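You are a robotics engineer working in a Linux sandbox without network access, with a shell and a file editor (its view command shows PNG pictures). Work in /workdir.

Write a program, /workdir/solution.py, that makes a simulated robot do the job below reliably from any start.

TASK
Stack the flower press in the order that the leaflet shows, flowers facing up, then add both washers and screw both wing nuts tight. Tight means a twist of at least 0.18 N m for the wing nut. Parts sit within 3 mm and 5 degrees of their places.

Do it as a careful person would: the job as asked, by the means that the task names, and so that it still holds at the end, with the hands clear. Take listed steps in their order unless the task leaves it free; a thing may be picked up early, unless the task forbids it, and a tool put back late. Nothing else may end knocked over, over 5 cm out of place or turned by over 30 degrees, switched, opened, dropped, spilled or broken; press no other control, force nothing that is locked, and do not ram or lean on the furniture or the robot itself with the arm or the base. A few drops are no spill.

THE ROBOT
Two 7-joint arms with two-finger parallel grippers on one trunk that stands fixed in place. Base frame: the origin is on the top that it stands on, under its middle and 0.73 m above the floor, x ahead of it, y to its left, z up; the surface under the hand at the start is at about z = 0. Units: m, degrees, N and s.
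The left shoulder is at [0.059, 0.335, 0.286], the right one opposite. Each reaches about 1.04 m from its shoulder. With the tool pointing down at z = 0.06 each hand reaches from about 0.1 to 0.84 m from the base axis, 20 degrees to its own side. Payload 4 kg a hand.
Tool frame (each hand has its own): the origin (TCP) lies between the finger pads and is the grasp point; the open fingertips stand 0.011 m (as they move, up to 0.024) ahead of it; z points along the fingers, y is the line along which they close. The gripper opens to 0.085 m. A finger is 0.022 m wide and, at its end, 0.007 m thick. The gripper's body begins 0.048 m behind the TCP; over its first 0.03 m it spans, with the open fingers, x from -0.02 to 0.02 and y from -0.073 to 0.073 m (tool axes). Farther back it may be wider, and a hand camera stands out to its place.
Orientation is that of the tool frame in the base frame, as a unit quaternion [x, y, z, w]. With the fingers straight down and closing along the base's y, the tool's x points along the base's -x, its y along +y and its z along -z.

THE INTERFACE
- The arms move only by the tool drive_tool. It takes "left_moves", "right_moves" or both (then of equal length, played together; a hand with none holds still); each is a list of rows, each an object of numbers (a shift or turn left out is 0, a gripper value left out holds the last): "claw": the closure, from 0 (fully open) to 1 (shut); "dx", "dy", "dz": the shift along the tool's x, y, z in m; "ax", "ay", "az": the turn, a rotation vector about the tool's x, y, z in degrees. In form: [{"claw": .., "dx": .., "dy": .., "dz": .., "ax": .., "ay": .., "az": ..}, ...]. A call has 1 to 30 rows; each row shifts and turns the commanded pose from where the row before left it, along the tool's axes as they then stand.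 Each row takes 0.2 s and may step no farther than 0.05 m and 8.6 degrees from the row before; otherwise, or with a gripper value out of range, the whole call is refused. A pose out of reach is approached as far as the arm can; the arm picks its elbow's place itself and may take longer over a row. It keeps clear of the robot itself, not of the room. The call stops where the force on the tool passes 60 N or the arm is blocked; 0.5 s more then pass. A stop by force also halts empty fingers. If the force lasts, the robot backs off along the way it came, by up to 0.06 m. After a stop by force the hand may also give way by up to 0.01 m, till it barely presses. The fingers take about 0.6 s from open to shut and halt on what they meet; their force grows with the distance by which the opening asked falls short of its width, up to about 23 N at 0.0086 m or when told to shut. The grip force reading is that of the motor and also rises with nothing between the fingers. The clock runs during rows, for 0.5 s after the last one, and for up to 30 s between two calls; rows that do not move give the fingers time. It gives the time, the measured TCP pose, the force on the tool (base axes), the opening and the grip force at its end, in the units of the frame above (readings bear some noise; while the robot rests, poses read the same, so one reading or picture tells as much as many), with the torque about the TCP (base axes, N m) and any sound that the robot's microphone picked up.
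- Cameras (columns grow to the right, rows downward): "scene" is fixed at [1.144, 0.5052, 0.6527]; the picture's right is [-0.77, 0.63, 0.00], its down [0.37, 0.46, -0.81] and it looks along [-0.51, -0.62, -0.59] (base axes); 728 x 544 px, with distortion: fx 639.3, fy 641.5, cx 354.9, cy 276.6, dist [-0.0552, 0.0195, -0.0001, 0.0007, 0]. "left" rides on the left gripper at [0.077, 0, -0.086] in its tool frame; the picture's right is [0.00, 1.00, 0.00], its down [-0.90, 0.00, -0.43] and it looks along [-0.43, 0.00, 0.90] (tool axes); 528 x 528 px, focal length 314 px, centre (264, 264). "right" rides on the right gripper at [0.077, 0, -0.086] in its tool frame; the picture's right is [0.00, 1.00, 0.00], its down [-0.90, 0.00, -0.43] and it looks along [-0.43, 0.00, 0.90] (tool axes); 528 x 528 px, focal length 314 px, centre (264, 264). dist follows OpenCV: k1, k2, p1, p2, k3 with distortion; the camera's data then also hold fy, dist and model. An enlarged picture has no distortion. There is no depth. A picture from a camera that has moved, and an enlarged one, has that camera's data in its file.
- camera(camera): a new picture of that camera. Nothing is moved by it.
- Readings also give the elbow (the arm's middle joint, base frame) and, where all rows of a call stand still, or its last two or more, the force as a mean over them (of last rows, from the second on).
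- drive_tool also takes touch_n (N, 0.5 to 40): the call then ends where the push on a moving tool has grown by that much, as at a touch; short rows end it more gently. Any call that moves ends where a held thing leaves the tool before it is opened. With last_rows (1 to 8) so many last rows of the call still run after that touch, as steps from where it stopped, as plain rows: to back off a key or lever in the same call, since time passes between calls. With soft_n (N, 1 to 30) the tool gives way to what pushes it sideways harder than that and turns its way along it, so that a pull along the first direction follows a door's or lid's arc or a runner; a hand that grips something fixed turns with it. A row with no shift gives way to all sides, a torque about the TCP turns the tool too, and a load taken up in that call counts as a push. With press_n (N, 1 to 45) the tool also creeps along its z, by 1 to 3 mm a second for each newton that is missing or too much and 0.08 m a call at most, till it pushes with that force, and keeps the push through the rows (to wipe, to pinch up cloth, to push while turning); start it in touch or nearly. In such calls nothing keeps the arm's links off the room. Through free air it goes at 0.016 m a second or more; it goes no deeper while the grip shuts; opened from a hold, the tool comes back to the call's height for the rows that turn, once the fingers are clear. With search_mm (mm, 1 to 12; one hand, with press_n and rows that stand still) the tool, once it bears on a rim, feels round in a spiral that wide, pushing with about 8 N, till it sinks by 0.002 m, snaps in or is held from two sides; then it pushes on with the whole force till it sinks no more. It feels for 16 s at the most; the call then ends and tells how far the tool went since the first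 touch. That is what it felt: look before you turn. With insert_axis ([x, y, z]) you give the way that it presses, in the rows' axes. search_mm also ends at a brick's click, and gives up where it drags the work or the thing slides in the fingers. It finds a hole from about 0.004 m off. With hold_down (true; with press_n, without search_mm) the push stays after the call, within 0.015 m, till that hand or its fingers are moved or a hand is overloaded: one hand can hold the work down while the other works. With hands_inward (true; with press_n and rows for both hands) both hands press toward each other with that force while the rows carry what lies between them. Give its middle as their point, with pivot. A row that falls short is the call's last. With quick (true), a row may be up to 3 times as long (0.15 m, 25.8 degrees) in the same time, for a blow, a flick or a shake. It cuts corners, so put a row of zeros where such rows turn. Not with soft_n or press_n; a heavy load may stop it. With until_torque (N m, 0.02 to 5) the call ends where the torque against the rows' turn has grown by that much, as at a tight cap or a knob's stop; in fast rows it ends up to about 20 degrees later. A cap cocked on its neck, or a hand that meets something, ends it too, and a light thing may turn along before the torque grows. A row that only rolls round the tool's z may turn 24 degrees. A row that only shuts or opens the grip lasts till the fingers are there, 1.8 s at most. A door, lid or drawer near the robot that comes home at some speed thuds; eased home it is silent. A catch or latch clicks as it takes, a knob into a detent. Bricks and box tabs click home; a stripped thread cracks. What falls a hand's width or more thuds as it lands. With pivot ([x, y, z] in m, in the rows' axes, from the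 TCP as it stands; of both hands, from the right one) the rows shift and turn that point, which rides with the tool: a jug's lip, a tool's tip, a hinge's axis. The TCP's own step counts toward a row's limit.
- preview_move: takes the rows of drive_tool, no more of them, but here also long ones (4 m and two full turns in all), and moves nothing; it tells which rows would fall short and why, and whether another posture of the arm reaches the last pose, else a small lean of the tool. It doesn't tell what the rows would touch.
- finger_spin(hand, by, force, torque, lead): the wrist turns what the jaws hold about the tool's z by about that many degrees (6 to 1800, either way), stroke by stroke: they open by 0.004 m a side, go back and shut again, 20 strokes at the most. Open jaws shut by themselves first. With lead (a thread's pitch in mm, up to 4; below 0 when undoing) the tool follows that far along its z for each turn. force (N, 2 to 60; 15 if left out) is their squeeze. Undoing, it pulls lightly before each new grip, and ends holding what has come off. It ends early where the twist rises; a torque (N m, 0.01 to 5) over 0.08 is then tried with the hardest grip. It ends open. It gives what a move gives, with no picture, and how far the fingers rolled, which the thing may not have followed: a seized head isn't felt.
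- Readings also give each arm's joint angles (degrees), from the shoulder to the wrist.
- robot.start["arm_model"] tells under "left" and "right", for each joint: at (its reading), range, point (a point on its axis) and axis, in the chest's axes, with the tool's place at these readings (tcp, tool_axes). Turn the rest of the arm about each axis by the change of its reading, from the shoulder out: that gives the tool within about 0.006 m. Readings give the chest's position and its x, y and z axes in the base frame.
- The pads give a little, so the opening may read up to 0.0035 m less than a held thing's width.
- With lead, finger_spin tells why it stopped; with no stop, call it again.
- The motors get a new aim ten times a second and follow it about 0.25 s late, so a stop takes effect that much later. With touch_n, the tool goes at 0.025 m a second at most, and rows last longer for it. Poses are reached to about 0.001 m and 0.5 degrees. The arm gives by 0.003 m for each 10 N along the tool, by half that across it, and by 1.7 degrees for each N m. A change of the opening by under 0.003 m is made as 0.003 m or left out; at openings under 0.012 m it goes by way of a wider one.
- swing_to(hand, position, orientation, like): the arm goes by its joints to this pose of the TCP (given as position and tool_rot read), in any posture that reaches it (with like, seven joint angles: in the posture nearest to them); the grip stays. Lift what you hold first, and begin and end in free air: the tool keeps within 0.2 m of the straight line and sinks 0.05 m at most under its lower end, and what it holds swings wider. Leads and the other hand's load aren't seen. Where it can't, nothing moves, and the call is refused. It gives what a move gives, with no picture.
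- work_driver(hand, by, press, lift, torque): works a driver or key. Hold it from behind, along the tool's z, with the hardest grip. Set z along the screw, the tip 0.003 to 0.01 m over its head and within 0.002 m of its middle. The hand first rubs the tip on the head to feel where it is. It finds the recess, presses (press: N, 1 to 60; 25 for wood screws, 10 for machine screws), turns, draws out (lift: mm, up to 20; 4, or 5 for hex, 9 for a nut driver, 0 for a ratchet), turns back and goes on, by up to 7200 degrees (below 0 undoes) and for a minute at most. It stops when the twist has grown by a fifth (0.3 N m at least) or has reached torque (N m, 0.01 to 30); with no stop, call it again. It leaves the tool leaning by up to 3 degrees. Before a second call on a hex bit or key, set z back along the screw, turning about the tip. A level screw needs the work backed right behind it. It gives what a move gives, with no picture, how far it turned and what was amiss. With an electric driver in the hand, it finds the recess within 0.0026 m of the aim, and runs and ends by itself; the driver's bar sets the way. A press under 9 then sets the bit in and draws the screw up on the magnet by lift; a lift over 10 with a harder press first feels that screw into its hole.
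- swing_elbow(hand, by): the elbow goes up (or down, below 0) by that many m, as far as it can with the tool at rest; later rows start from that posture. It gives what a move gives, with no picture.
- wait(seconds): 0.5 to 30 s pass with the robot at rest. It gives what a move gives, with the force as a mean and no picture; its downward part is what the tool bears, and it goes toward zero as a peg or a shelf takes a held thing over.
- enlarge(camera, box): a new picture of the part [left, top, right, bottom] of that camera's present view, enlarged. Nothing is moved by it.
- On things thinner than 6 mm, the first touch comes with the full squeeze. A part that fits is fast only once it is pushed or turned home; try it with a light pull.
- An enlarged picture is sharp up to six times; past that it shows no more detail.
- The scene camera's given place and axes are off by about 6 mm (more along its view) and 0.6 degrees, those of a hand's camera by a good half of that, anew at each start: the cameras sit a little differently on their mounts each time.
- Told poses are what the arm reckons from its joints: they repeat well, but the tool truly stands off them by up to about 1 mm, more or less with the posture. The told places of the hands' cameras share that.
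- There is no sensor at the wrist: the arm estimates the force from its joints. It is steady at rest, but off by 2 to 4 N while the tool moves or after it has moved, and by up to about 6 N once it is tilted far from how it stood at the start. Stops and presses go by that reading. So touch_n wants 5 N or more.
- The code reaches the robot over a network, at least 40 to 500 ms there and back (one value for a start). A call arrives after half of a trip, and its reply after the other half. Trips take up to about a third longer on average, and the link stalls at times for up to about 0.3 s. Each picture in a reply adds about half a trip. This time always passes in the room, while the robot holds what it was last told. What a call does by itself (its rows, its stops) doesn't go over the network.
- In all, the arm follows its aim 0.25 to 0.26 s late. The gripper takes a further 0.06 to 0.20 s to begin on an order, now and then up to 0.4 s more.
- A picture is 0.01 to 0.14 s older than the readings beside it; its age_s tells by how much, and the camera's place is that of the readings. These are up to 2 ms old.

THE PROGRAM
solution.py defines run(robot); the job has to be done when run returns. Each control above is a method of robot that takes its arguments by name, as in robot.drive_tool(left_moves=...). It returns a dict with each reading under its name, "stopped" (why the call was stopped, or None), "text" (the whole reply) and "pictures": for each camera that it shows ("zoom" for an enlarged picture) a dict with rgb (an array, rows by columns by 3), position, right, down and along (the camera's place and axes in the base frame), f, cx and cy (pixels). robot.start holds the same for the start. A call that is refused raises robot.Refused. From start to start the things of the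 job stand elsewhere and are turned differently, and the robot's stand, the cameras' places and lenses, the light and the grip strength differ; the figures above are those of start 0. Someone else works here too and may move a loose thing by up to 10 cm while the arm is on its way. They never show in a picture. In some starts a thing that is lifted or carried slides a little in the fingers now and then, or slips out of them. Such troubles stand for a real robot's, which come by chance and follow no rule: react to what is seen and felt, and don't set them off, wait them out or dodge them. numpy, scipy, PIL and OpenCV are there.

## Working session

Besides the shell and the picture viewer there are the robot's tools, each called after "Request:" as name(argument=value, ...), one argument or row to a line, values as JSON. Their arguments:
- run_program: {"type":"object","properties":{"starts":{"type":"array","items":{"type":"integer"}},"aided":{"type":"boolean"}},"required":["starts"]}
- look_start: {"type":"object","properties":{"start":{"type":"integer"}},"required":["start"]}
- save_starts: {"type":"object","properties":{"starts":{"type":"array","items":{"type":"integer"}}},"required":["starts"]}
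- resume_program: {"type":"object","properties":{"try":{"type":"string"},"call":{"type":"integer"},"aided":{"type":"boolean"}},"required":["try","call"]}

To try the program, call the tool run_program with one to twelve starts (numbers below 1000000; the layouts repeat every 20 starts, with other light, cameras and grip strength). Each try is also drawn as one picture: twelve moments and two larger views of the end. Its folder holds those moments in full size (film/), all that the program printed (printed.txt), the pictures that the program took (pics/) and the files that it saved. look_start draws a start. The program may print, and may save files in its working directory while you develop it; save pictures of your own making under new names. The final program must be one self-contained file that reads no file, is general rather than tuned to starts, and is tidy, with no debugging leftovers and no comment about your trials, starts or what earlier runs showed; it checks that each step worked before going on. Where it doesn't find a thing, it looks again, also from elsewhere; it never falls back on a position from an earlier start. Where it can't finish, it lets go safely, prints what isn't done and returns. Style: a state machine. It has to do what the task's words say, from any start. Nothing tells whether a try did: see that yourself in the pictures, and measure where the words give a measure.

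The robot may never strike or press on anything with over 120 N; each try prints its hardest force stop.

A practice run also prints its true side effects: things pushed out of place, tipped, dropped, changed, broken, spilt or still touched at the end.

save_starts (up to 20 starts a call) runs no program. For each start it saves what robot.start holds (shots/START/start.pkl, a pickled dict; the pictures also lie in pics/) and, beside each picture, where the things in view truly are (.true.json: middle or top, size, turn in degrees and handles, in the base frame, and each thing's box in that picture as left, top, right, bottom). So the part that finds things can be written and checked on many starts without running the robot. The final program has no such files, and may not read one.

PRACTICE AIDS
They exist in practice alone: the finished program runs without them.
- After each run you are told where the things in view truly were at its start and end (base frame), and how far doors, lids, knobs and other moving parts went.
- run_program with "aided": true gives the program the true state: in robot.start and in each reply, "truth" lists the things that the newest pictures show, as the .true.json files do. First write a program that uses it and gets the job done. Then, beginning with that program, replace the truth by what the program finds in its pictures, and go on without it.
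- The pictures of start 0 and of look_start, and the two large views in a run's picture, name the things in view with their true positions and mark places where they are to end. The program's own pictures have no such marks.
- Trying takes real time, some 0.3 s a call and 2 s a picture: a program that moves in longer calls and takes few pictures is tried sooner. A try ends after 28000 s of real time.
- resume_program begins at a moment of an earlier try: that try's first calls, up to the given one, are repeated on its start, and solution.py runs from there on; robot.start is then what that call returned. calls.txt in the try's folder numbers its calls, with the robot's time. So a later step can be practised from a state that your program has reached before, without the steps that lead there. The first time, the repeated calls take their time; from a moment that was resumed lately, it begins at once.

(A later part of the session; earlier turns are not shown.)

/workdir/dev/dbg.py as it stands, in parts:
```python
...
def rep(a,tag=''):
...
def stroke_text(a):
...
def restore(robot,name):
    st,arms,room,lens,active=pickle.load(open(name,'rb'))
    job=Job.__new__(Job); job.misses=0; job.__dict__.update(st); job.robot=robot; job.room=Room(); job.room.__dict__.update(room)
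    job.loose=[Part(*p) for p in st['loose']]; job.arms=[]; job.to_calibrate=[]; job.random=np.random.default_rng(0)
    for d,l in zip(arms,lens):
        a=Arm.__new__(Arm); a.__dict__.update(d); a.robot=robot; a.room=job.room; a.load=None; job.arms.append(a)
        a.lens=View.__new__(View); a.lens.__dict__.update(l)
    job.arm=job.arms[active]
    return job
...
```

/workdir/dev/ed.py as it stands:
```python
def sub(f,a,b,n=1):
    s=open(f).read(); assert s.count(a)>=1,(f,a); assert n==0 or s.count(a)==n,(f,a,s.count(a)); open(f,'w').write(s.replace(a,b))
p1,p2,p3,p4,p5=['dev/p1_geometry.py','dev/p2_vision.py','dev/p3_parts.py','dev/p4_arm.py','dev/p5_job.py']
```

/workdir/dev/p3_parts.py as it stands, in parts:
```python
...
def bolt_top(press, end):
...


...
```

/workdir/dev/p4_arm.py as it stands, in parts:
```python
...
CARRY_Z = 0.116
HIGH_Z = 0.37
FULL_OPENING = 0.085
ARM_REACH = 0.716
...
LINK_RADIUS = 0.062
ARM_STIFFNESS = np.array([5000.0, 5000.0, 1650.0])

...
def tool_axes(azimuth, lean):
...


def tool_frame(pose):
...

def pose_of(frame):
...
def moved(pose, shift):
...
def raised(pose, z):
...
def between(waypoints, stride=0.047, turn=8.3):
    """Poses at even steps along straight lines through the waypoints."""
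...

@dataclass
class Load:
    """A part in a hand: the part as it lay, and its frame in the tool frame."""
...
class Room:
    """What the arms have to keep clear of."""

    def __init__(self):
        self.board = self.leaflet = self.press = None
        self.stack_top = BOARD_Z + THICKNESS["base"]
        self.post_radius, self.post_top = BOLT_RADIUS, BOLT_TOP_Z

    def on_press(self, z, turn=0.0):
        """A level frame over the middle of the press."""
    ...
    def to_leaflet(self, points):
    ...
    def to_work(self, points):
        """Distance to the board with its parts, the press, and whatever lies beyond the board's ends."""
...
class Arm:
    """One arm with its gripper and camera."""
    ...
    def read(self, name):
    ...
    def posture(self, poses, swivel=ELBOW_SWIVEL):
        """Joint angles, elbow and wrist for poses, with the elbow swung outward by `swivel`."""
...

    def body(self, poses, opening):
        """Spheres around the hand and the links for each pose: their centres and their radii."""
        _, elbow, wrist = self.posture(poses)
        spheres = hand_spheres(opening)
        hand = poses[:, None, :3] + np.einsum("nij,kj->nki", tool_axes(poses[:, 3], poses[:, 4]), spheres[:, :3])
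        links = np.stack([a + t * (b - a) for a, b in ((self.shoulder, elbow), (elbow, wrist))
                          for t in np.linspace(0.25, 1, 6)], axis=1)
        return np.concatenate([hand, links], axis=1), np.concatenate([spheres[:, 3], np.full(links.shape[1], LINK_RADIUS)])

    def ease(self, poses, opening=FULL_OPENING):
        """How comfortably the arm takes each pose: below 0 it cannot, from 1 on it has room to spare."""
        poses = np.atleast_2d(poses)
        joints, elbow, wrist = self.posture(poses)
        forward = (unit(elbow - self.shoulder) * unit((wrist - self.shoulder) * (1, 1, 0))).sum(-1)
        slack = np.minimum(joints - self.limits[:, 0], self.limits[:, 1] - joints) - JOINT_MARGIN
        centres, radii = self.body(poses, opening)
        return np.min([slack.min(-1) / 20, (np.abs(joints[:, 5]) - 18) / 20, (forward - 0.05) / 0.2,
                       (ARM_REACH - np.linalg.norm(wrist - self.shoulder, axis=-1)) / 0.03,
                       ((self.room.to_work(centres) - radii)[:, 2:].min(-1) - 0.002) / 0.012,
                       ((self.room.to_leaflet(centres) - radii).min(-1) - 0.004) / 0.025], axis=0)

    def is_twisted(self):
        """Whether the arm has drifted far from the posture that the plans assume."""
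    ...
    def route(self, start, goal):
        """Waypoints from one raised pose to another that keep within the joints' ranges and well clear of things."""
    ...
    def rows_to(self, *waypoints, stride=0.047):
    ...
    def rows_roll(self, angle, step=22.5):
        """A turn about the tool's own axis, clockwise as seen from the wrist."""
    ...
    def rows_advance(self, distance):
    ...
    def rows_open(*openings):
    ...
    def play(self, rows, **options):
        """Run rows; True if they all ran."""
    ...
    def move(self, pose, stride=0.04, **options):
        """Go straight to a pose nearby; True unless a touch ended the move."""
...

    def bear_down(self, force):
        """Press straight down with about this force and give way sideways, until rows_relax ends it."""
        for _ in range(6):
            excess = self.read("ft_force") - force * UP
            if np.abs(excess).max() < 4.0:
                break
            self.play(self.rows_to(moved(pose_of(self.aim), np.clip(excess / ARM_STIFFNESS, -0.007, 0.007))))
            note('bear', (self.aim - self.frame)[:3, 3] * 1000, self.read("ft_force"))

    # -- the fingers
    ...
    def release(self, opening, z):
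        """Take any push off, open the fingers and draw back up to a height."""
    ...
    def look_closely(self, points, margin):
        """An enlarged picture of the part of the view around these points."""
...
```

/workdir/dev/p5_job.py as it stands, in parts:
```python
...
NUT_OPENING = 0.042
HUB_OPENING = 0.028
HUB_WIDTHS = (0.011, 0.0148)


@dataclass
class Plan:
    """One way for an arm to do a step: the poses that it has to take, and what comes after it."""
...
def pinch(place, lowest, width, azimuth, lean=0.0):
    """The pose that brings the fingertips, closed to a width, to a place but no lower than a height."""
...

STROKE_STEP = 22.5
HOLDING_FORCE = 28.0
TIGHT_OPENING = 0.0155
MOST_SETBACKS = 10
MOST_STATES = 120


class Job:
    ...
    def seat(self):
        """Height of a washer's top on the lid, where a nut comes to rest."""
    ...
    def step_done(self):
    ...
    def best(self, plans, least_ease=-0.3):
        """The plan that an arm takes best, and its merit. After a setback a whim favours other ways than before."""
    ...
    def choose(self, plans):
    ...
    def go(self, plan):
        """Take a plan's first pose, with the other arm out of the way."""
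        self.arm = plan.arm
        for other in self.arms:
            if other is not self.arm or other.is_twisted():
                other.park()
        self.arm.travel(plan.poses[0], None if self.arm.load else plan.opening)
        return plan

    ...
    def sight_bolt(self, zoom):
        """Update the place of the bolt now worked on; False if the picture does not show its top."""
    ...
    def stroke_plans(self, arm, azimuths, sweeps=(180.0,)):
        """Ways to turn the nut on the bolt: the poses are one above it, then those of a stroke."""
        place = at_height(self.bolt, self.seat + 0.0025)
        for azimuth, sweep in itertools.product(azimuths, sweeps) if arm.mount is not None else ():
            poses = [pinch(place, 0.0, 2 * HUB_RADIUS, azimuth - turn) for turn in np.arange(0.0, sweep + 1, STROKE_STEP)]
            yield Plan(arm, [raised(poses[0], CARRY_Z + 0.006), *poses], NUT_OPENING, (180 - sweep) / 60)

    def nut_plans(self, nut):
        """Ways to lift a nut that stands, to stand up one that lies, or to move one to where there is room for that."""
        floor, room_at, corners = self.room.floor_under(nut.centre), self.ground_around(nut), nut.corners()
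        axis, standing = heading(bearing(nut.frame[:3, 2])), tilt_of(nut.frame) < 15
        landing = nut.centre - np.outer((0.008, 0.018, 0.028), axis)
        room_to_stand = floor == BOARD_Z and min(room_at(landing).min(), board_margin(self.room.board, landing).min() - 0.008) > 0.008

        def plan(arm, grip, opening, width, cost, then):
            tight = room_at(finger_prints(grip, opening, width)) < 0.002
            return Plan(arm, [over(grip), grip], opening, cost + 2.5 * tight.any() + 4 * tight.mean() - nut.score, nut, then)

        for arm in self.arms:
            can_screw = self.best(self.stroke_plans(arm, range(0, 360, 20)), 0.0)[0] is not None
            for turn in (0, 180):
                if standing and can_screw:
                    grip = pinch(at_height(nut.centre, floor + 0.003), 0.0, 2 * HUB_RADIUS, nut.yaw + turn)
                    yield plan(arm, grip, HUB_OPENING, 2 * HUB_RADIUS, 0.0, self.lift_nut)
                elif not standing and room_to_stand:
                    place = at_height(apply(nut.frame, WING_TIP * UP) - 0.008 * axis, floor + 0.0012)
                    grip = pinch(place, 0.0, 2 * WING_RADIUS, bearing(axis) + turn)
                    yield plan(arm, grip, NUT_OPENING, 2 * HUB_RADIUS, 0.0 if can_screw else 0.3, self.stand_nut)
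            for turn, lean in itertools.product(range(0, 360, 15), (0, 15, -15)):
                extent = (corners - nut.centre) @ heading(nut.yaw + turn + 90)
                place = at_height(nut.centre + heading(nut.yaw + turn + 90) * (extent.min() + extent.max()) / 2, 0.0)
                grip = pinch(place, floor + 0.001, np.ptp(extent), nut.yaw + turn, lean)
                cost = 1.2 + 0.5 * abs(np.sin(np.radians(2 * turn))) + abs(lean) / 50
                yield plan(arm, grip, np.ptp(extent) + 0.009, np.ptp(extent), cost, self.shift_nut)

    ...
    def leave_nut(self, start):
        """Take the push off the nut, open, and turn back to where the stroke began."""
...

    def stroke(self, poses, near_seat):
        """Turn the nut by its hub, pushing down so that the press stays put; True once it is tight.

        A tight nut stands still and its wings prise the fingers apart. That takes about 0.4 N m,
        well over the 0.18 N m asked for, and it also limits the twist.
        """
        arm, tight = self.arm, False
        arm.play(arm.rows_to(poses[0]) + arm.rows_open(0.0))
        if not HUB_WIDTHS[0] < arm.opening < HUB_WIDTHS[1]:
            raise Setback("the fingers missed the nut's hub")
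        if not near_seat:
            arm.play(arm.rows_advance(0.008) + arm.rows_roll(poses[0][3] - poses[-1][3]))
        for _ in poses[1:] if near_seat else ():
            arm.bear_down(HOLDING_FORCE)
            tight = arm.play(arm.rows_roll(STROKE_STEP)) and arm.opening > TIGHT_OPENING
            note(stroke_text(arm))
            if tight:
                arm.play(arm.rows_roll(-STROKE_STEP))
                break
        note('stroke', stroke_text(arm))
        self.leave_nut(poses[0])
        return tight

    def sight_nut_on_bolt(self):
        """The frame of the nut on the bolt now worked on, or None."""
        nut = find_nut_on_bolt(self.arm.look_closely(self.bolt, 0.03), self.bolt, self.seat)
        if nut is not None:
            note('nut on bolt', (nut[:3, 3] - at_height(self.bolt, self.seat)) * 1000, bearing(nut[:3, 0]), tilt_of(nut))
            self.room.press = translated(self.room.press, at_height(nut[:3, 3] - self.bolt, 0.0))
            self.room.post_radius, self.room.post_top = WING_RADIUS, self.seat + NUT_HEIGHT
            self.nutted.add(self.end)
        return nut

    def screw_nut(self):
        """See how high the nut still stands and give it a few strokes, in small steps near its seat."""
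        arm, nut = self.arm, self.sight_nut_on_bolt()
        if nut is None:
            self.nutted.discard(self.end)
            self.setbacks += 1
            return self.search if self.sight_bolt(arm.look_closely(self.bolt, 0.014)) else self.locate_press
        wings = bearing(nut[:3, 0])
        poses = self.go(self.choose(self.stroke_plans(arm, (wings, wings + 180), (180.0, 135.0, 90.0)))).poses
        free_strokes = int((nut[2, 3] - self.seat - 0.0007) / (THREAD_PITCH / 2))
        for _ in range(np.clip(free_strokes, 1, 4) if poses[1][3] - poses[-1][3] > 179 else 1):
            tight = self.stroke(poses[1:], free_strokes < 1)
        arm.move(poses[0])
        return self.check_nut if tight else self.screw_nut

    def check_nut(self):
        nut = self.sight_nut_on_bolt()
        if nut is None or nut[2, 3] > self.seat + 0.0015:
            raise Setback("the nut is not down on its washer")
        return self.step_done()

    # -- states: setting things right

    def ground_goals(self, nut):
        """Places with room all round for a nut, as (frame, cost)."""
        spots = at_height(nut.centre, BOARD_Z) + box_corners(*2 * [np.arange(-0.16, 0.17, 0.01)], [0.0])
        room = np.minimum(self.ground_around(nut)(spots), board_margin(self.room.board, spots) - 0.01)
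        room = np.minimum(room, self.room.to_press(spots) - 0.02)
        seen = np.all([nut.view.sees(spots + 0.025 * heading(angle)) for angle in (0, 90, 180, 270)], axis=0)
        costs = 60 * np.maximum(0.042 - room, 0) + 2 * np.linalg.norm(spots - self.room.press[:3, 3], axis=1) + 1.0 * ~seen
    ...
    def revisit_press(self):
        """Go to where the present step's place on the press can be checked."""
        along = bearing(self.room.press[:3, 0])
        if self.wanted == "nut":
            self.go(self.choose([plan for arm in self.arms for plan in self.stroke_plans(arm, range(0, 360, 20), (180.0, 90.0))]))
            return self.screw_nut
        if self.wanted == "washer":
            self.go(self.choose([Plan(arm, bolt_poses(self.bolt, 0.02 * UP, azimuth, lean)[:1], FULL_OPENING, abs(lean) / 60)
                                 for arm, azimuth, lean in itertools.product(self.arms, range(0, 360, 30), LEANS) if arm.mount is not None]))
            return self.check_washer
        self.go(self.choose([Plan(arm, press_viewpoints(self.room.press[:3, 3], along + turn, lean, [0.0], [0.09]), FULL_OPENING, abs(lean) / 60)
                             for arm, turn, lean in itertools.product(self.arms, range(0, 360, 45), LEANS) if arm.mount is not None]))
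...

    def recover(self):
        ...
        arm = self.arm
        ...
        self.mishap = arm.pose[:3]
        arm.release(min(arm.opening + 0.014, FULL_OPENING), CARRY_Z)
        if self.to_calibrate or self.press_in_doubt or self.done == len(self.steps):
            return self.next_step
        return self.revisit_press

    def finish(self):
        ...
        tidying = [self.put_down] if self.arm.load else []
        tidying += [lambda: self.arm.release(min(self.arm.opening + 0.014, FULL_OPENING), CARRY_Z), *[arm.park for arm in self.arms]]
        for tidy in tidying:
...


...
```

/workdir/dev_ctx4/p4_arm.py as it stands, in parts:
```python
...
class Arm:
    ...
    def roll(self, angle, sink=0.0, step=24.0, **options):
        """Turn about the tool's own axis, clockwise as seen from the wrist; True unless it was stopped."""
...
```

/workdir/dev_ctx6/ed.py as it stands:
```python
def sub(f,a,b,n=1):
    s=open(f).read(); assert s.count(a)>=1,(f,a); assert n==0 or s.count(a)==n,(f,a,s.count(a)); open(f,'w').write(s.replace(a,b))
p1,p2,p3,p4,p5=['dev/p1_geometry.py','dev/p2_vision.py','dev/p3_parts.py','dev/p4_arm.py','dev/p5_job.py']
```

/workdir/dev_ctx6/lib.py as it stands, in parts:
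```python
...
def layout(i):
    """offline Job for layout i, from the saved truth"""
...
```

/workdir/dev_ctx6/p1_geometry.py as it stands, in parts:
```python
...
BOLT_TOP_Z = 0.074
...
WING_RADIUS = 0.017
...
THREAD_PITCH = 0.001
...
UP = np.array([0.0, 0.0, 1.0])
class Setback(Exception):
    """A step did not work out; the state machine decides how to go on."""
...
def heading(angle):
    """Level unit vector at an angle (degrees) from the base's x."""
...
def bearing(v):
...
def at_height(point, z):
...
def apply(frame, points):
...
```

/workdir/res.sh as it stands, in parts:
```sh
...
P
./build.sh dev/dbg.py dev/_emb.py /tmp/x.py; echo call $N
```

```bash
cd /workdir && cat > /tmp/e.py <<'E'
exec(open('dev/ed.py').read())
sub(p4,'''@dataclass
class Load:''','''def elbow_room(bodies, other):
    """How well bodies of one arm stay off a body of the other, on the scale of Arm.ease."""
    distances = np.linalg.norm(bodies[0][:, :, None] - other[0][0], axis=-1) - bodies[1][:, None] - other[1]
    return (distances.min((1, 2)) - 0.012) / 0.03


@dataclass
class Load:''')
sub(p4,'''        self.board = self.leaflet = self.press = None
''','''        self.board = self.leaflet = self.press = self.holder = None
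''')
sub(p4,'''    """What the arms have to keep clear of."""''','''    """What the arms have to keep clear of. The holder is the arm that holds the press down, if one does."""''')
sub(p4,'''    def body(self, poses, opening):
        """Spheres around the hand and the links for each pose: their centres and their radii."""
        _, elbow, wrist = self.posture(poses)
        spheres''','''    def body(self, poses, opening, elbow=None):
        """Spheres around the hand and the links for each pose: their centres and their radii."""
        _, planned_elbow, wrist = self.posture(poses)
        elbow = planned_elbow if elbow is None else np.broadcast_to(elbow, wrist.shape)
        spheres''')
sub(p4,'''        return np.min([slack.min(-1) / 20, (np.abs(joints[:, 5]) - 18) / 20, (forward - 0.05) / 0.2,
                       (ARM_REACH - np.linalg.norm(wrist - self.shoulder, axis=-1)) / 0.03,
                       ((self.room.to_work(centres) - radii)[:, 2:].min(-1) - 0.002) / 0.012,
                       ((self.room.to_leaflet(centres) - radii).min(-1) - 0.004) / 0.025], axis=0)
''','''        margins = [slack.min(-1) / 20, (np.abs(joints[:, 5]) - 18) / 20, (forward - 0.05) / 0.2,
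                   (ARM_REACH - np.linalg.norm(wrist - self.shoulder, axis=-1)) / 0.03,
                   ((self.room.to_work(centres) - radii)[:, 2:].min(-1) - 0.002) / 0.012,
                   ((self.room.to_leaflet(centres) - radii).min(-1) - 0.004) / 0.025]
        holder = self.room.holder
        if holder not in (None, self):
            margins.append(elbow_room((centres, radii), holder.body(holder.pose[None], 0.0, holder.read("elbow"))))
        return np.min(margins, axis=0)
''')
sub(p4,'''    def bear_down(self, force):
        """Press straight down with about this force and give way sideways, until rows_relax ends it."""
        for _ in range(6):
            excess = self.read("ft_force") - force * UP
            if np.abs(excess).max() < 4.0:
                break
            self.play(self.rows_to(moved(pose_of(self.aim), np.clip(excess / ARM_STIFFNESS, -0.007, 0.007))))
            note('bear', (self.aim - self.frame)[:3, 3] * 1000, self.read("ft_force"))
''','''    def bear_down(self, force, tare):
        """Press straight down with about this force and give way sideways, until rows_relax ends it."""
        for _ in range(8):
            excess = self.read("ft_force") - tare - force * UP
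            if np.abs(excess).max() < 3.5:
                break
            self.play(self.rows_to(moved(pose_of(self.aim), np.clip(excess / ARM_STIFFNESS, -0.003, 0.003))))
            note('bear', (self.aim - self.frame)[:3, 3] * 1000, self.read("ft_force"), self.pose)
''')
sub(p4,"ARM_STIFFNESS = np.array([5000.0, 5000.0, 1650.0])","ARM_STIFFNESS = np.array([5000.0, 5000.0, 3000.0])")
sub(p5,'''STROKE_STEP = 22.5
HOLDING_FORCE = 28.0
TIGHT_OPENING = 0.0155
''','''STROKE_STEP = 22.5
HOLDING_LEANS = (-60, -50, -40, -30, 40, 50, 60, 70)
HOLDING_FORCE = 25.0
TIGHT_OPENING = 0.015
TIGHT_TWIST = 0.8
''')
sub(p5,'''        for other in self.arms:
            if other is not self.arm or other.is_twisted():
                other.park()
''','''        for other in self.arms:
            if other is not self.room.holder and (other is not self.arm or other.is_twisted()):
                other.park()
''')
sub(p5,'''        """Take a plan's first pose, with the other arm out of the way."""''','''        """Take a plan's first pose, with the other arm out of the way unless it holds the press."""''')
sub(p5,'''        for azimuth, sweep in itertools.product(azimuths, sweeps) if arm.mount is not None else ():''','''        for azimuth, sweep in itertools.product(azimuths, sweeps) if arm.mount is not None and arm is not self.room.holder else ():''')
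s=open(p5).read()
a=s.index("    def stroke(self, poses, near_seat):"); b=s.index("    def sight_nut_on_bolt(self):")
s=s[:a]+'''    def grip_hub(self, pose):
        self.arm.play(self.arm.rows_to(pose) + self.arm.rows_open(0.0))
        if not HUB_WIDTHS[0] < self.arm.opening < HUB_WIDTHS[1]:
            raise Setback("the fingers missed the nut's hub")

'''+s[b:]
a=s.index("    def screw_nut(self):"); b=s.index("    # -- states: setting things right")
s=s[:a]+'''    def plan_stroke(self, nut):
        """Go over the nut with the fingers either side of its wings; gives the poses of the stroke from there."""
        wings = bearing(nut[:3, 0])
        return self.go(self.choose(self.stroke_plans(self.arm, (wings, wings + 180), (180.0, 135.0, 90.0, 45.0)))).poses[1:]

    def screw_nut(self):
        """See how high the nut still stands and run it down by a few strokes, till it is near its seat."""
        arm, nut = self.arm, self.sight_nut_on_bolt()
        if nut is None:
            self.nutted.discard(self.end)
            self.setbacks += 1
            return self.search if self.sight_bolt(arm.look_closely(self.bolt, 0.014)) else self.locate_press
        free_strokes = int((nut[2, 3] - self.seat - 0.0007) / (THREAD_PITCH / 2))
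        if free_strokes < 1:
            return self.hold_press
        poses = self.plan_stroke(nut)
        sweep = poses[0][3] - poses[-1][3]
        for _ in range(min(free_strokes, 4) if sweep > 179 else 1):
            self.grip_hub(poses[0])
            arm.play(arm.rows_advance(0.008) + arm.rows_roll(sweep))
            note('stroke', stroke_text(arm))
            self.leave_nut(poses[0])
        arm.move(raised(poses[0], NUT_VIEW_Z))
        return self.screw_nut

    def holding_plans(self):
        """Ways for a slanted hand to press on the far half of the lid that leave the other room for strokes."""
        room = self.room
        place, far_bolt = apply(room.on_press(room.stack_top), (-0.028 * self.end, 0, 0)), bolt_top(room.press, -self.end)
        for holder, turner in itertools.permutations(self.arms):
            turns = np.array([plan.poses[1] for plan in self.stroke_plans(turner, range(0, 360, 15), [0.0])])
            if not len(turns):
                continue
            ease, bodies = turner.ease(turns, NUT_OPENING), turner.body(turns, NUT_OPENING)
            poses = np.array([pinch(place, room.stack_top, 0.0, *angles) for angles in itertools.product(range(0, 360, 15), HOLDING_LEANS)])
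            for pose in poses[holder.ease(poses, 0.0) > -0.3]:
                finger = apply(tool_frame(pose), np.outer(np.linspace(-0.02, 0.024, 12), UP)) - far_bolt
                to_far_nut = np.maximum(np.hypot(*finger.T[:2]) - WING_RADIUS, finger[:, 2] + BOLT_TOP_Z - room.post_top).min()
                free = np.minimum(ease, elbow_room(bodies, holder.body(pose[None], 0.0)))
                widest = np.min([np.roll(free, k) for k in range(16)], axis=0).max()
                if to_far_nut > 0.015:
                    yield Plan(holder, [raised(pose, CARRY_Z + 0.015), pose], 0.0, 1.0 - min(widest, 1.0) + 3.0 * (widest < 0))

    def hold_press(self):
        """The press would spin before a nut got tight, so one hand holds it down while the other turns."""
        pose = self.go(self.choose(self.holding_plans())).poses[1]
        holder = self.arm
        holder.move(moved(pose, 0.008 * UP))
        tare = np.array(holder.read("ft_force"))
        holder.move(moved(pose, -0.005 * UP), touch_n=6)
        rep(holder, 'touch')
        holder.bear_down(HOLDING_FORCE, tare)
        if abs(holder.pose[2] - pose[2]) > 0.005 or holder.read("ft_force")[2] - tare[2] < HOLDING_FORCE - 8:
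            self.press_in_doubt = True
            raise Setback("the fingers did not come down on the lid")
        self.room.holder = holder
        self.go_over_nut()
        return self.tighten_nut

    def let_go_of_press(self):
        if self.room.holder is not None:
            self.arm.park()
            self.arm, self.room.holder = self.room.holder, None
            self.arm.release(0.0, CARRY_Z + 0.015)

    def tighten_nut(self):
        """Give the nut one stroke in small steps.

        A tight nut stands still and its wings prise the fingers apart. That takes 0.4 N m or more,
        well over the 0.18 N m asked for, and it also limits the twist.
        """
        arm, holder, nut = self.arm, self.room.holder, self.sight_nut_on_bolt()
        if nut is None:
            raise Setback("the nut is not in sight")
        poses, tight = self.plan_stroke(nut), False
        self.grip_hub(poses[0])
        tare = arm.read("torque")[2]
        for _ in poses[1:]:
            arm.play(arm.rows_roll(STROKE_STEP))
            note(stroke_text(arm), 'holder', np.array(arm.reading[f"{holder.side}_position"]) * 1000, arm.reading[f"{holder.side}_ft_force"])
            if arm.reading[f"{holder.side}_ft_force"][2] < holder.read("ft_force")[2] - HOLDING_FORCE / 2:
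                raise Setback("the press is no longer held")
            tight = arm.opening > TIGHT_OPENING or arm.read("torque")[2] - tare > TIGHT_TWIST
            if tight:
                arm.play(arm.rows_roll(-STROKE_STEP / 2))
                break
        self.leave_nut(raised(poses[0], NUT_VIEW_Z))
        return self.check_nut if tight else self.tighten_nut

    def check_nut(self):
        nut = self.sight_nut_on_bolt()
        if nut is None or nut[2, 3] > self.seat + 0.0015:
            raise Setback("the nut is not down on its washer")
        self.let_go_of_press()
        return self.step_done()

'''+s[b:]
open(p5,'w').write(s)
sub(p5,"CARRY_Z + 0.006","NUT_VIEW_Z",0)
sub(p5,"HUB_WIDTHS = (0.011, 0.0148)\n","HUB_WIDTHS = (0.011, 0.0148)\nNUT_VIEW_Z = CARRY_Z + 0.006\n")
sub(p5,'''            self.go(self.choose([plan for arm in self.arms for plan in self.stroke_plans(arm, range(0, 360, 20), (180.0, 90.0))]))
            return''','''            self.go_over_nut()
            return''')
sub(p5,'''    def nut_plans(self, nut):''','''    def go_over_nut(self):
        self.go(self.choose([plan for arm in self.arms for plan in self.stroke_plans(arm, range(0, 360, 20), (180.0, 90.0))]))

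    def nut_plans(self, nut):''')
sub(p5,'''        arm.release(min(arm.opening + 0.014, FULL_OPENING), CARRY_Z)
        if self.to_calibrate''','''        arm.release(min(arm.opening + 0.014, FULL_OPENING), CARRY_Z)
        self.press_in_doubt |= self.room.holder is not None
        self.let_go_of_press()
        if self.to_calibrate''')
sub(p5,'''CARRY_Z), *[arm.park for arm in self.arms]]''','''CARRY_Z), self.let_go_of_press]
        tidying += [arm.park for arm in self.arms]''')
sub('dev/dbg.py',"job.room.__dict__.update(room)","job.room.__dict__.update(room); job.room.holder=None")
E
python /tmp/e.py; cat > /tmp/hold.py <<'E'
exec(open('dev/lib.py').read())
def note(*a): pass
for i in range(20):
    job=layout(i); room=job.room; room.stack_top=0.064; room.post_radius,room.post_top=WING_RADIUS,0.0842
    for a in job.arms: a.mount=np.eye(4)
    line=[]
    for job.done in (12,13):
        room.holder=None; t0=time.process_time()
        p,m=job.best(job.holding_plans()); t=time.process_time()-t0
        if p is None: line.append('NONE'); continue
        H=p.arm; S=[a for a in job.arms if a is not H][0]
        def park(arm):
            spot = at_height(arm.shoulder + 0.43 * heading(42 * arm.outward), HIGH_Z)
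            return [q for q in (np.array([*spot,az,0.]) for az in range(0,360,40)) if abs(arm.posture(q)[0][6])<=80]
        def ok(arm,a,b):
            try: return len(between([a,*arm.route(a,b)]))
            except Setback: return -1
        r1=[ok(H,q,p.poses[0]) for q in park(H)]+[ok(H,p.poses[0],park(H)[1])]
        H.reading=dict(H.reading); H.reading[H.side+'_position']=p.poses[1][:3]; H.reading[H.side+'_tool_rot']=Rotation.from_matrix(tool_axes(*p.poses[1][3:])).as_quat(); H.reading[H.side+'_elbow']=H.posture(p.poses[1])[1]
        room.holder=H
        q,m2=job.best([plan for arm in job.arms for plan in job.stroke_plans(arm, range(0, 360, 20), (180.0, 90.0))])
        r2=[ok(S,k,q.poses[0]) for k in park(S)]+[ok(S,q.poses[0],park(S)[1])]
        sw=[]
        for w in range(0,180,20):
            u,m3=job.best(job.stroke_plans(S,(w,w+180),(180.0, 135.0, 90.0, 45.0)))
            sw.append('%d%s'%(len(u.poses)-2,'' if ok(S,q.poses[0],u.poses[0])>0 and S.ease(u.poses,NUT_OPENING).min()>0 else '!') if u else '-')
        line.append('H%s %s e%.2f w%.2f q%s routes %d %d %s %.1fs'%(H.side[0],p.poses[1][3:].astype(int),H.ease(p.poses,0).min(),1-p.cost,H.posture(p.poses[1])[0].astype(int).tolist(),min(r1),min(r2),''.join(sw),t))
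    print('%2d'%i,' || '.join(line),flush=True)
E
time python /tmp/hold.py
```

```text
 0 Hl [165 -50] e1.06 w0.03 q[40, 54, -18, 90, 107, 39, 54] routes 21 13 666882244 0.1s || Hl [195 -50] e0.71 w0.61 q[56, 71, -15, 46, 71, 69, 72] routes 20 18 846688888 0.1s
 1 Hr [255 -60] e0.28 w0.61 q[0, 55, -18, 107, -101, 39, -16] routes 20 14 888888668 0.2s || Hr [195 -50] e0.64 w0.84 q[42, 47, -20, 114, 119, 49, 32] routes 23 18 888888668 0.2s
 2 Hr [315 -60] e0.44 w0.61 q[-12, 65, -16, 73, -24, 89, -35] routes 12 21 888886688 0.2s || Hr [135 -40] e0.73 w0.42 q[41, 39, -24, 124, 65, 60, 16] routes 15 19 688888446 0.2s
 3 Hl [195 -50] e1.11 w0.31 q[55, 68, -16, 52, 72, 68, 69] routes 20 18 846688888 0.2s || Hl [150 -60] e0.38 w0.73 q[32, 55, -18, 106, 153, 46, 25] routes 23 13 866888888 0.1s
 4 Hl [ 30 -60] e0.07 w0.10 q[12, 79, -15, 34, -29, 107, -49] routes 16 22 888668888 0.2s || Hr [195 -50] e0.52 w0.71 q[49, 44, -21, 128, 119, 57, 19] routes 23 17 888888666 0.2s
 5 Hl [105 -60] e0.56 w0.62 q[1, 52, -18, 127, -122, 46, 7] routes 16 17 886688888 0.2s || Hl [ 60 -60] e0.57 w0.54 q[3, 67, -16, 67, -43, 74, -50] routes 16 21 886688888 0.2s
 6 Hr [255 -50] e0.54 w0.07 q[-1, 44, -21, 126, -114, 31, -4] routes 17 14 888888668 0.2s || Hr [195 -50] e0.47 w0.84 q[53, 44, -21, 129, 116, 58, 17] routes 23 16 888888668 0.2s
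 7 Hr [270 -60] e0.66 w0.50 q[-14, 55, -18, 105, -66, 50, -27] routes 16 18 888888688 0.2s || Hl [ 90 -60] e0.66 w0.50 q[-1, 53, -18, 115, -89, 44, -14] routes 16 17 886688888 0.2s
 8 Hl [ 45 -60] e0.46 w0.07 q[6, 78, -15, 37, -33, 99, -53] routes 16 22 886688888 0.2s || Hl [ 75 -60] e0.89 w0.39 q[-8, 58, -17, 93, -52, 59, -37] routes 15 19 886688888 0.2s
 9 Hl [ 90 -60] e0.75 w0.46 q[-14, 54, -18, 108, -69, 49, -25] routes 14 20 886688888 0.2s || Hr [270 -60] e0.75 w0.46 q[-1, 57, -17, 97, -73, 46, -34] routes 20 16 888888668 0.2s
10 Hr [180 -60] e0.53 w1.00 q[53, 52, -18, 121, 110, 70, 13] routes 23 20 888888668 0.2s || Hr [240 -50] e0.46 w0.11 q[-3, 44, -21, 127, -134, 32, 4] routes 16 16 888888668 0.2s
11 Hr [255 -50] e0.63 w0.07 q[-7, 45, -21, 121, -99, 31, -15] routes 16 15 888888668 0.2s || Hl [195 -50] e0.64 w0.57 q[55, 48, -20, 110, 84, 65, 26] routes 19 17 886688888 0.2s
12 Hr [255 -60] e0.06 w0.61 q[0, 52, -18, 121, -115, 43, 0] routes 19 15 888888668 0.2s || Hr [195 -50] e0.64 w0.84 q[51, 45, -21, 121, 114, 55, 25] routes 23 16 888888668 0.2s
13 Hr [255 -50] e0.55 w0.07 q[-13, 44, -21, 128, -100, 33, -8] routes 15 17 888886688 0.2s || Hl [195 -50] e0.64 w0.53 q[61, 49, -19, 106, 78, 67, 28] routes 20 15 886688888 0.2s
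14 Hr [255 -60] e0.44 w0.61 q[-10, 52, -18, 122, -103, 44, -2] routes 18 16 888888668 0.2s || Hl [195 -50] e0.64 w0.58 q[55, 48, -20, 110, 84, 65, 26] routes 19 17 886688888 0.2s
15 Hr [255 -60] e0.44 w0.61 q[4, 54, -18, 112, -113, 39, -8] routes 18 14 888888668 0.2s || Hr [195 -50] e0.64 w0.84 q[49, 48, -20, 112, 112, 51, 34] routes 23 17 888888668 0.2s
16 Hl [ 30 -60] e0.67 w0.30 q[7, 69, -15, 60, -26, 94, -40] routes 15 22 888668888 0.2s || Hr [195 -50] e0.64 w0.84 q[61, 45, -21, 125, 107, 59, 19] routes 23 16 888888668 0.2s
17 Hr [180 -60] e0.71 w1.00 q[62, 53, -18, 115, 100, 71, 16] routes 23 19 888888668 0.2s || Hl [210 -50] e1.06 w-3.24 q[56, 52, -18, 95, 70, 72, 32] routes 19 25 8!8!8!6!6!8!8!8!8! 0.2s
18 Hr [165 -60] e0.49 w1.00 q[51, 52, -18, 123, 99, 73, 9] routes 20 17 888888668 0.2s || Hl [105 -60] e0.40 w0.63 q[1, 53, -18, 113, -109, 40, -9] routes 16 19 886688888 0.2s
19 Hl [ 30 -60] e0.63 w0.23 q[14, 72, -15, 52, -30, 95, -46] routes 16 21 888668888 0.2s || Hl [195 -60] e0.44 w0.95 q[69, 53, -18, 113, 80, 76, 12] routes 22 16 886688888 0.2s
real	1m32.809s
user	1m37.430s
sys	0m1.124s
```

```bash
cd /workdir && ls && wc -l dev/*.py && cat build.sh res.sh
```

```text
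__pycache__
build.sh
dev
dev_ctx3
dev_ctx4
dev_ctx5
dev_ctx6
emb.sh
mont.py
pics
res.sh
runs
shots
solution.py
start0
summ.py
t.py
v
     2 dev/_emb.py
    39 dev/base.py
    73 dev/dbg.py
    25 dev/e1.py
    33 dev/e2.py
    35 dev/e3.py
    15 dev/e4.py
    49 dev/e5.py
    37 dev/e6.py
    20 dev/e7.py
    16 dev/e8.py
     3 dev/ed.py
    20 dev/geo.py
    42 dev/lib.py
   130 dev/p1_geometry.py
   256 dev/p2_vision.py
   458 dev/p3_parts.py
   437 dev/p4_arm.py
   903 dev/p5_job.py
  2593 total
#!/bin/sh
cd /workdir; cat dev/p[0-9]*.py "$@" > solution.py; python3 -m py_compile solution.py
#!/bin/bash
# res.sh runs/X/jobN.pkl [state] : build a solution that resumes from that pickle
cd /workdir; ./emb.sh $1 >/dev/null; N=$(basename $1 .pkl); N=${N#job}
cat > /tmp/x.py <<P
def run(robot):
    job=restore(Counted(robot,$N),'emb.pkl'); job.run(job.${2:-next_step})
P
./build.sh dev/dbg.py dev/_emb.py /tmp/x.py; echo call $N
```

```bash
cd /workdir && cat dev/p1*.py
```

```text
"""Assemble a flower press with a two-armed robot.

The leaflet gives the order of the sheets. Each sheet, the lid and the washers are
threaded onto the two bolts of the base; each wing nut is stood up, set on its bolt
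and turned until it is tight. The file holds, in this order: geometry, vision, the
arms, and the state machine that does the job.
"""
import copy
import itertools
from collections import Counter
from dataclasses import dataclass

import cv2
import numpy as np
from scipy.optimize import least_squares
from scipy.spatial.transform import Rotation

# Sizes of the kit (m).
PLATE_SIZE = (0.160, 0.055)
HOLE_X = 0.066
HOLE_RADIUS = 0.0038
FLOWERS = ("fern", "poppy", "marigold", "lavender")
KIT = (*FLOWERS, *5 * ["spacer"], "lid")
THICKNESS = {"base": 0.014, "lid": 0.012, "spacer": 0.004, **dict.fromkeys(FLOWERS, 0.0025)}
BOARD_SIZE = (0.76, 0.33)
BOARD_Z = 0.008
RAIL_Z = 0.015
BOLT_TOP_Z = 0.074
BOLT_RADIUS = 0.003
BOLT_FLAT_RADIUS = 0.002
BOLT_CHAMFER = 0.0012
WASHER_RADIUS = 0.009
WASHER_BORE = 0.0033
WASHER_THICKNESS = 0.0016
HUB_RADIUS = 0.0067
HUB_HEIGHT = 0.009
WING_RADIUS = 0.017
WING_TIP = 0.012
NUT_HEIGHT = 0.0186
THREAD_PITCH = 0.001
WING_OUTLINE = 0.001 * np.array([(6.7, 1.5), (9.2, 2.2), (16.5, 10.5), (16.9, 12.0), (16.2, 16.0),
                                 (14.9, 17.9), (13.0, 18.6), (9.7, 18.0), (8.6, 16.8), (5.2, 9.0)])
LEAFLET_SIZE = (0.420, 0.3035)
LEAFLET_SLOPE = np.radians(60.0)
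LEAFLET_CELL = (0.0803, 0.088)
LEAFLET_TOP_ROW = 0.0765

UP = np.array([0.0, 0.0, 1.0])


class Setback(Exception):
    """A step did not work out; the state machine decides how to go on."""


# ---------------------------------------------------------------- geometry

def unit(v):
    return v / np.maximum(np.linalg.norm(v, axis=-1, keepdims=True), 1e-12)


def wrap(angle, period=360.0):
    return (angle + period / 2) % period - period / 2


def heading(angle):
    """Level unit vector at an angle (degrees) from the base's x."""
    a = np.radians(angle)
    return np.stack([np.cos(a), np.sin(a), np.zeros_like(a)], axis=-1)


def bearing(v):
    return float(np.degrees(np.arctan2(v[1], v[0])))


def at_height(point, z):
    return np.array([point[0], point[1], z])


def gap(a, b):
    """Level distance between two points."""
    return float(np.hypot(a[0] - b[0], a[1] - b[1]))


def rigid(rotation, origin):
    frame = np.eye(4)
    frame[:3, :3], frame[:3, 3] = rotation, origin
    return frame


def level_frame(origin, yaw):
    return rigid(Rotation.from_euler("z", yaw, degrees=True).as_matrix(), origin)


def translated(frame, shift):
    return rigid(frame[:3, :3], frame[:3, 3] + shift)


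def nudge(step):
    """Frame for a small shift (m) and rotation vector (radians)."""
    return rigid(cv2.Rodrigues(np.array(step[3:6], float))[0], step[:3])


def apply(frame, points):
    return np.asarray(points) @ frame[:3, :3].T + frame[:3, 3]


def invert(frame):
    return rigid(frame[:3, :3].T, -frame[:3, :3].T @ frame[:3, 3])


def tilt_of(frame):
    return float(np.degrees(np.arccos(np.clip(frame[2, 2], -1, 1))))


def box_corners(xs, ys, zs):
    return np.array(list(itertools.product(xs, ys, zs)))


def ring(radius, count, z=0.0):
    """Points on a circle about the z axis, and their outward normals."""
    normals = heading(np.arange(count) * 360.0 / count)
    return normals * radius + z * UP, normals


def fingertip_reach(opening):
    """How far the fingertips stand ahead of the TCP; they swing forward as they close."""
    return float(np.interp(opening, [0.0, 0.017, 0.034, 0.055, 0.07, 0.085],
                           [0.0240, 0.0238, 0.0227, 0.0196, 0.0160, 0.0110]))
```

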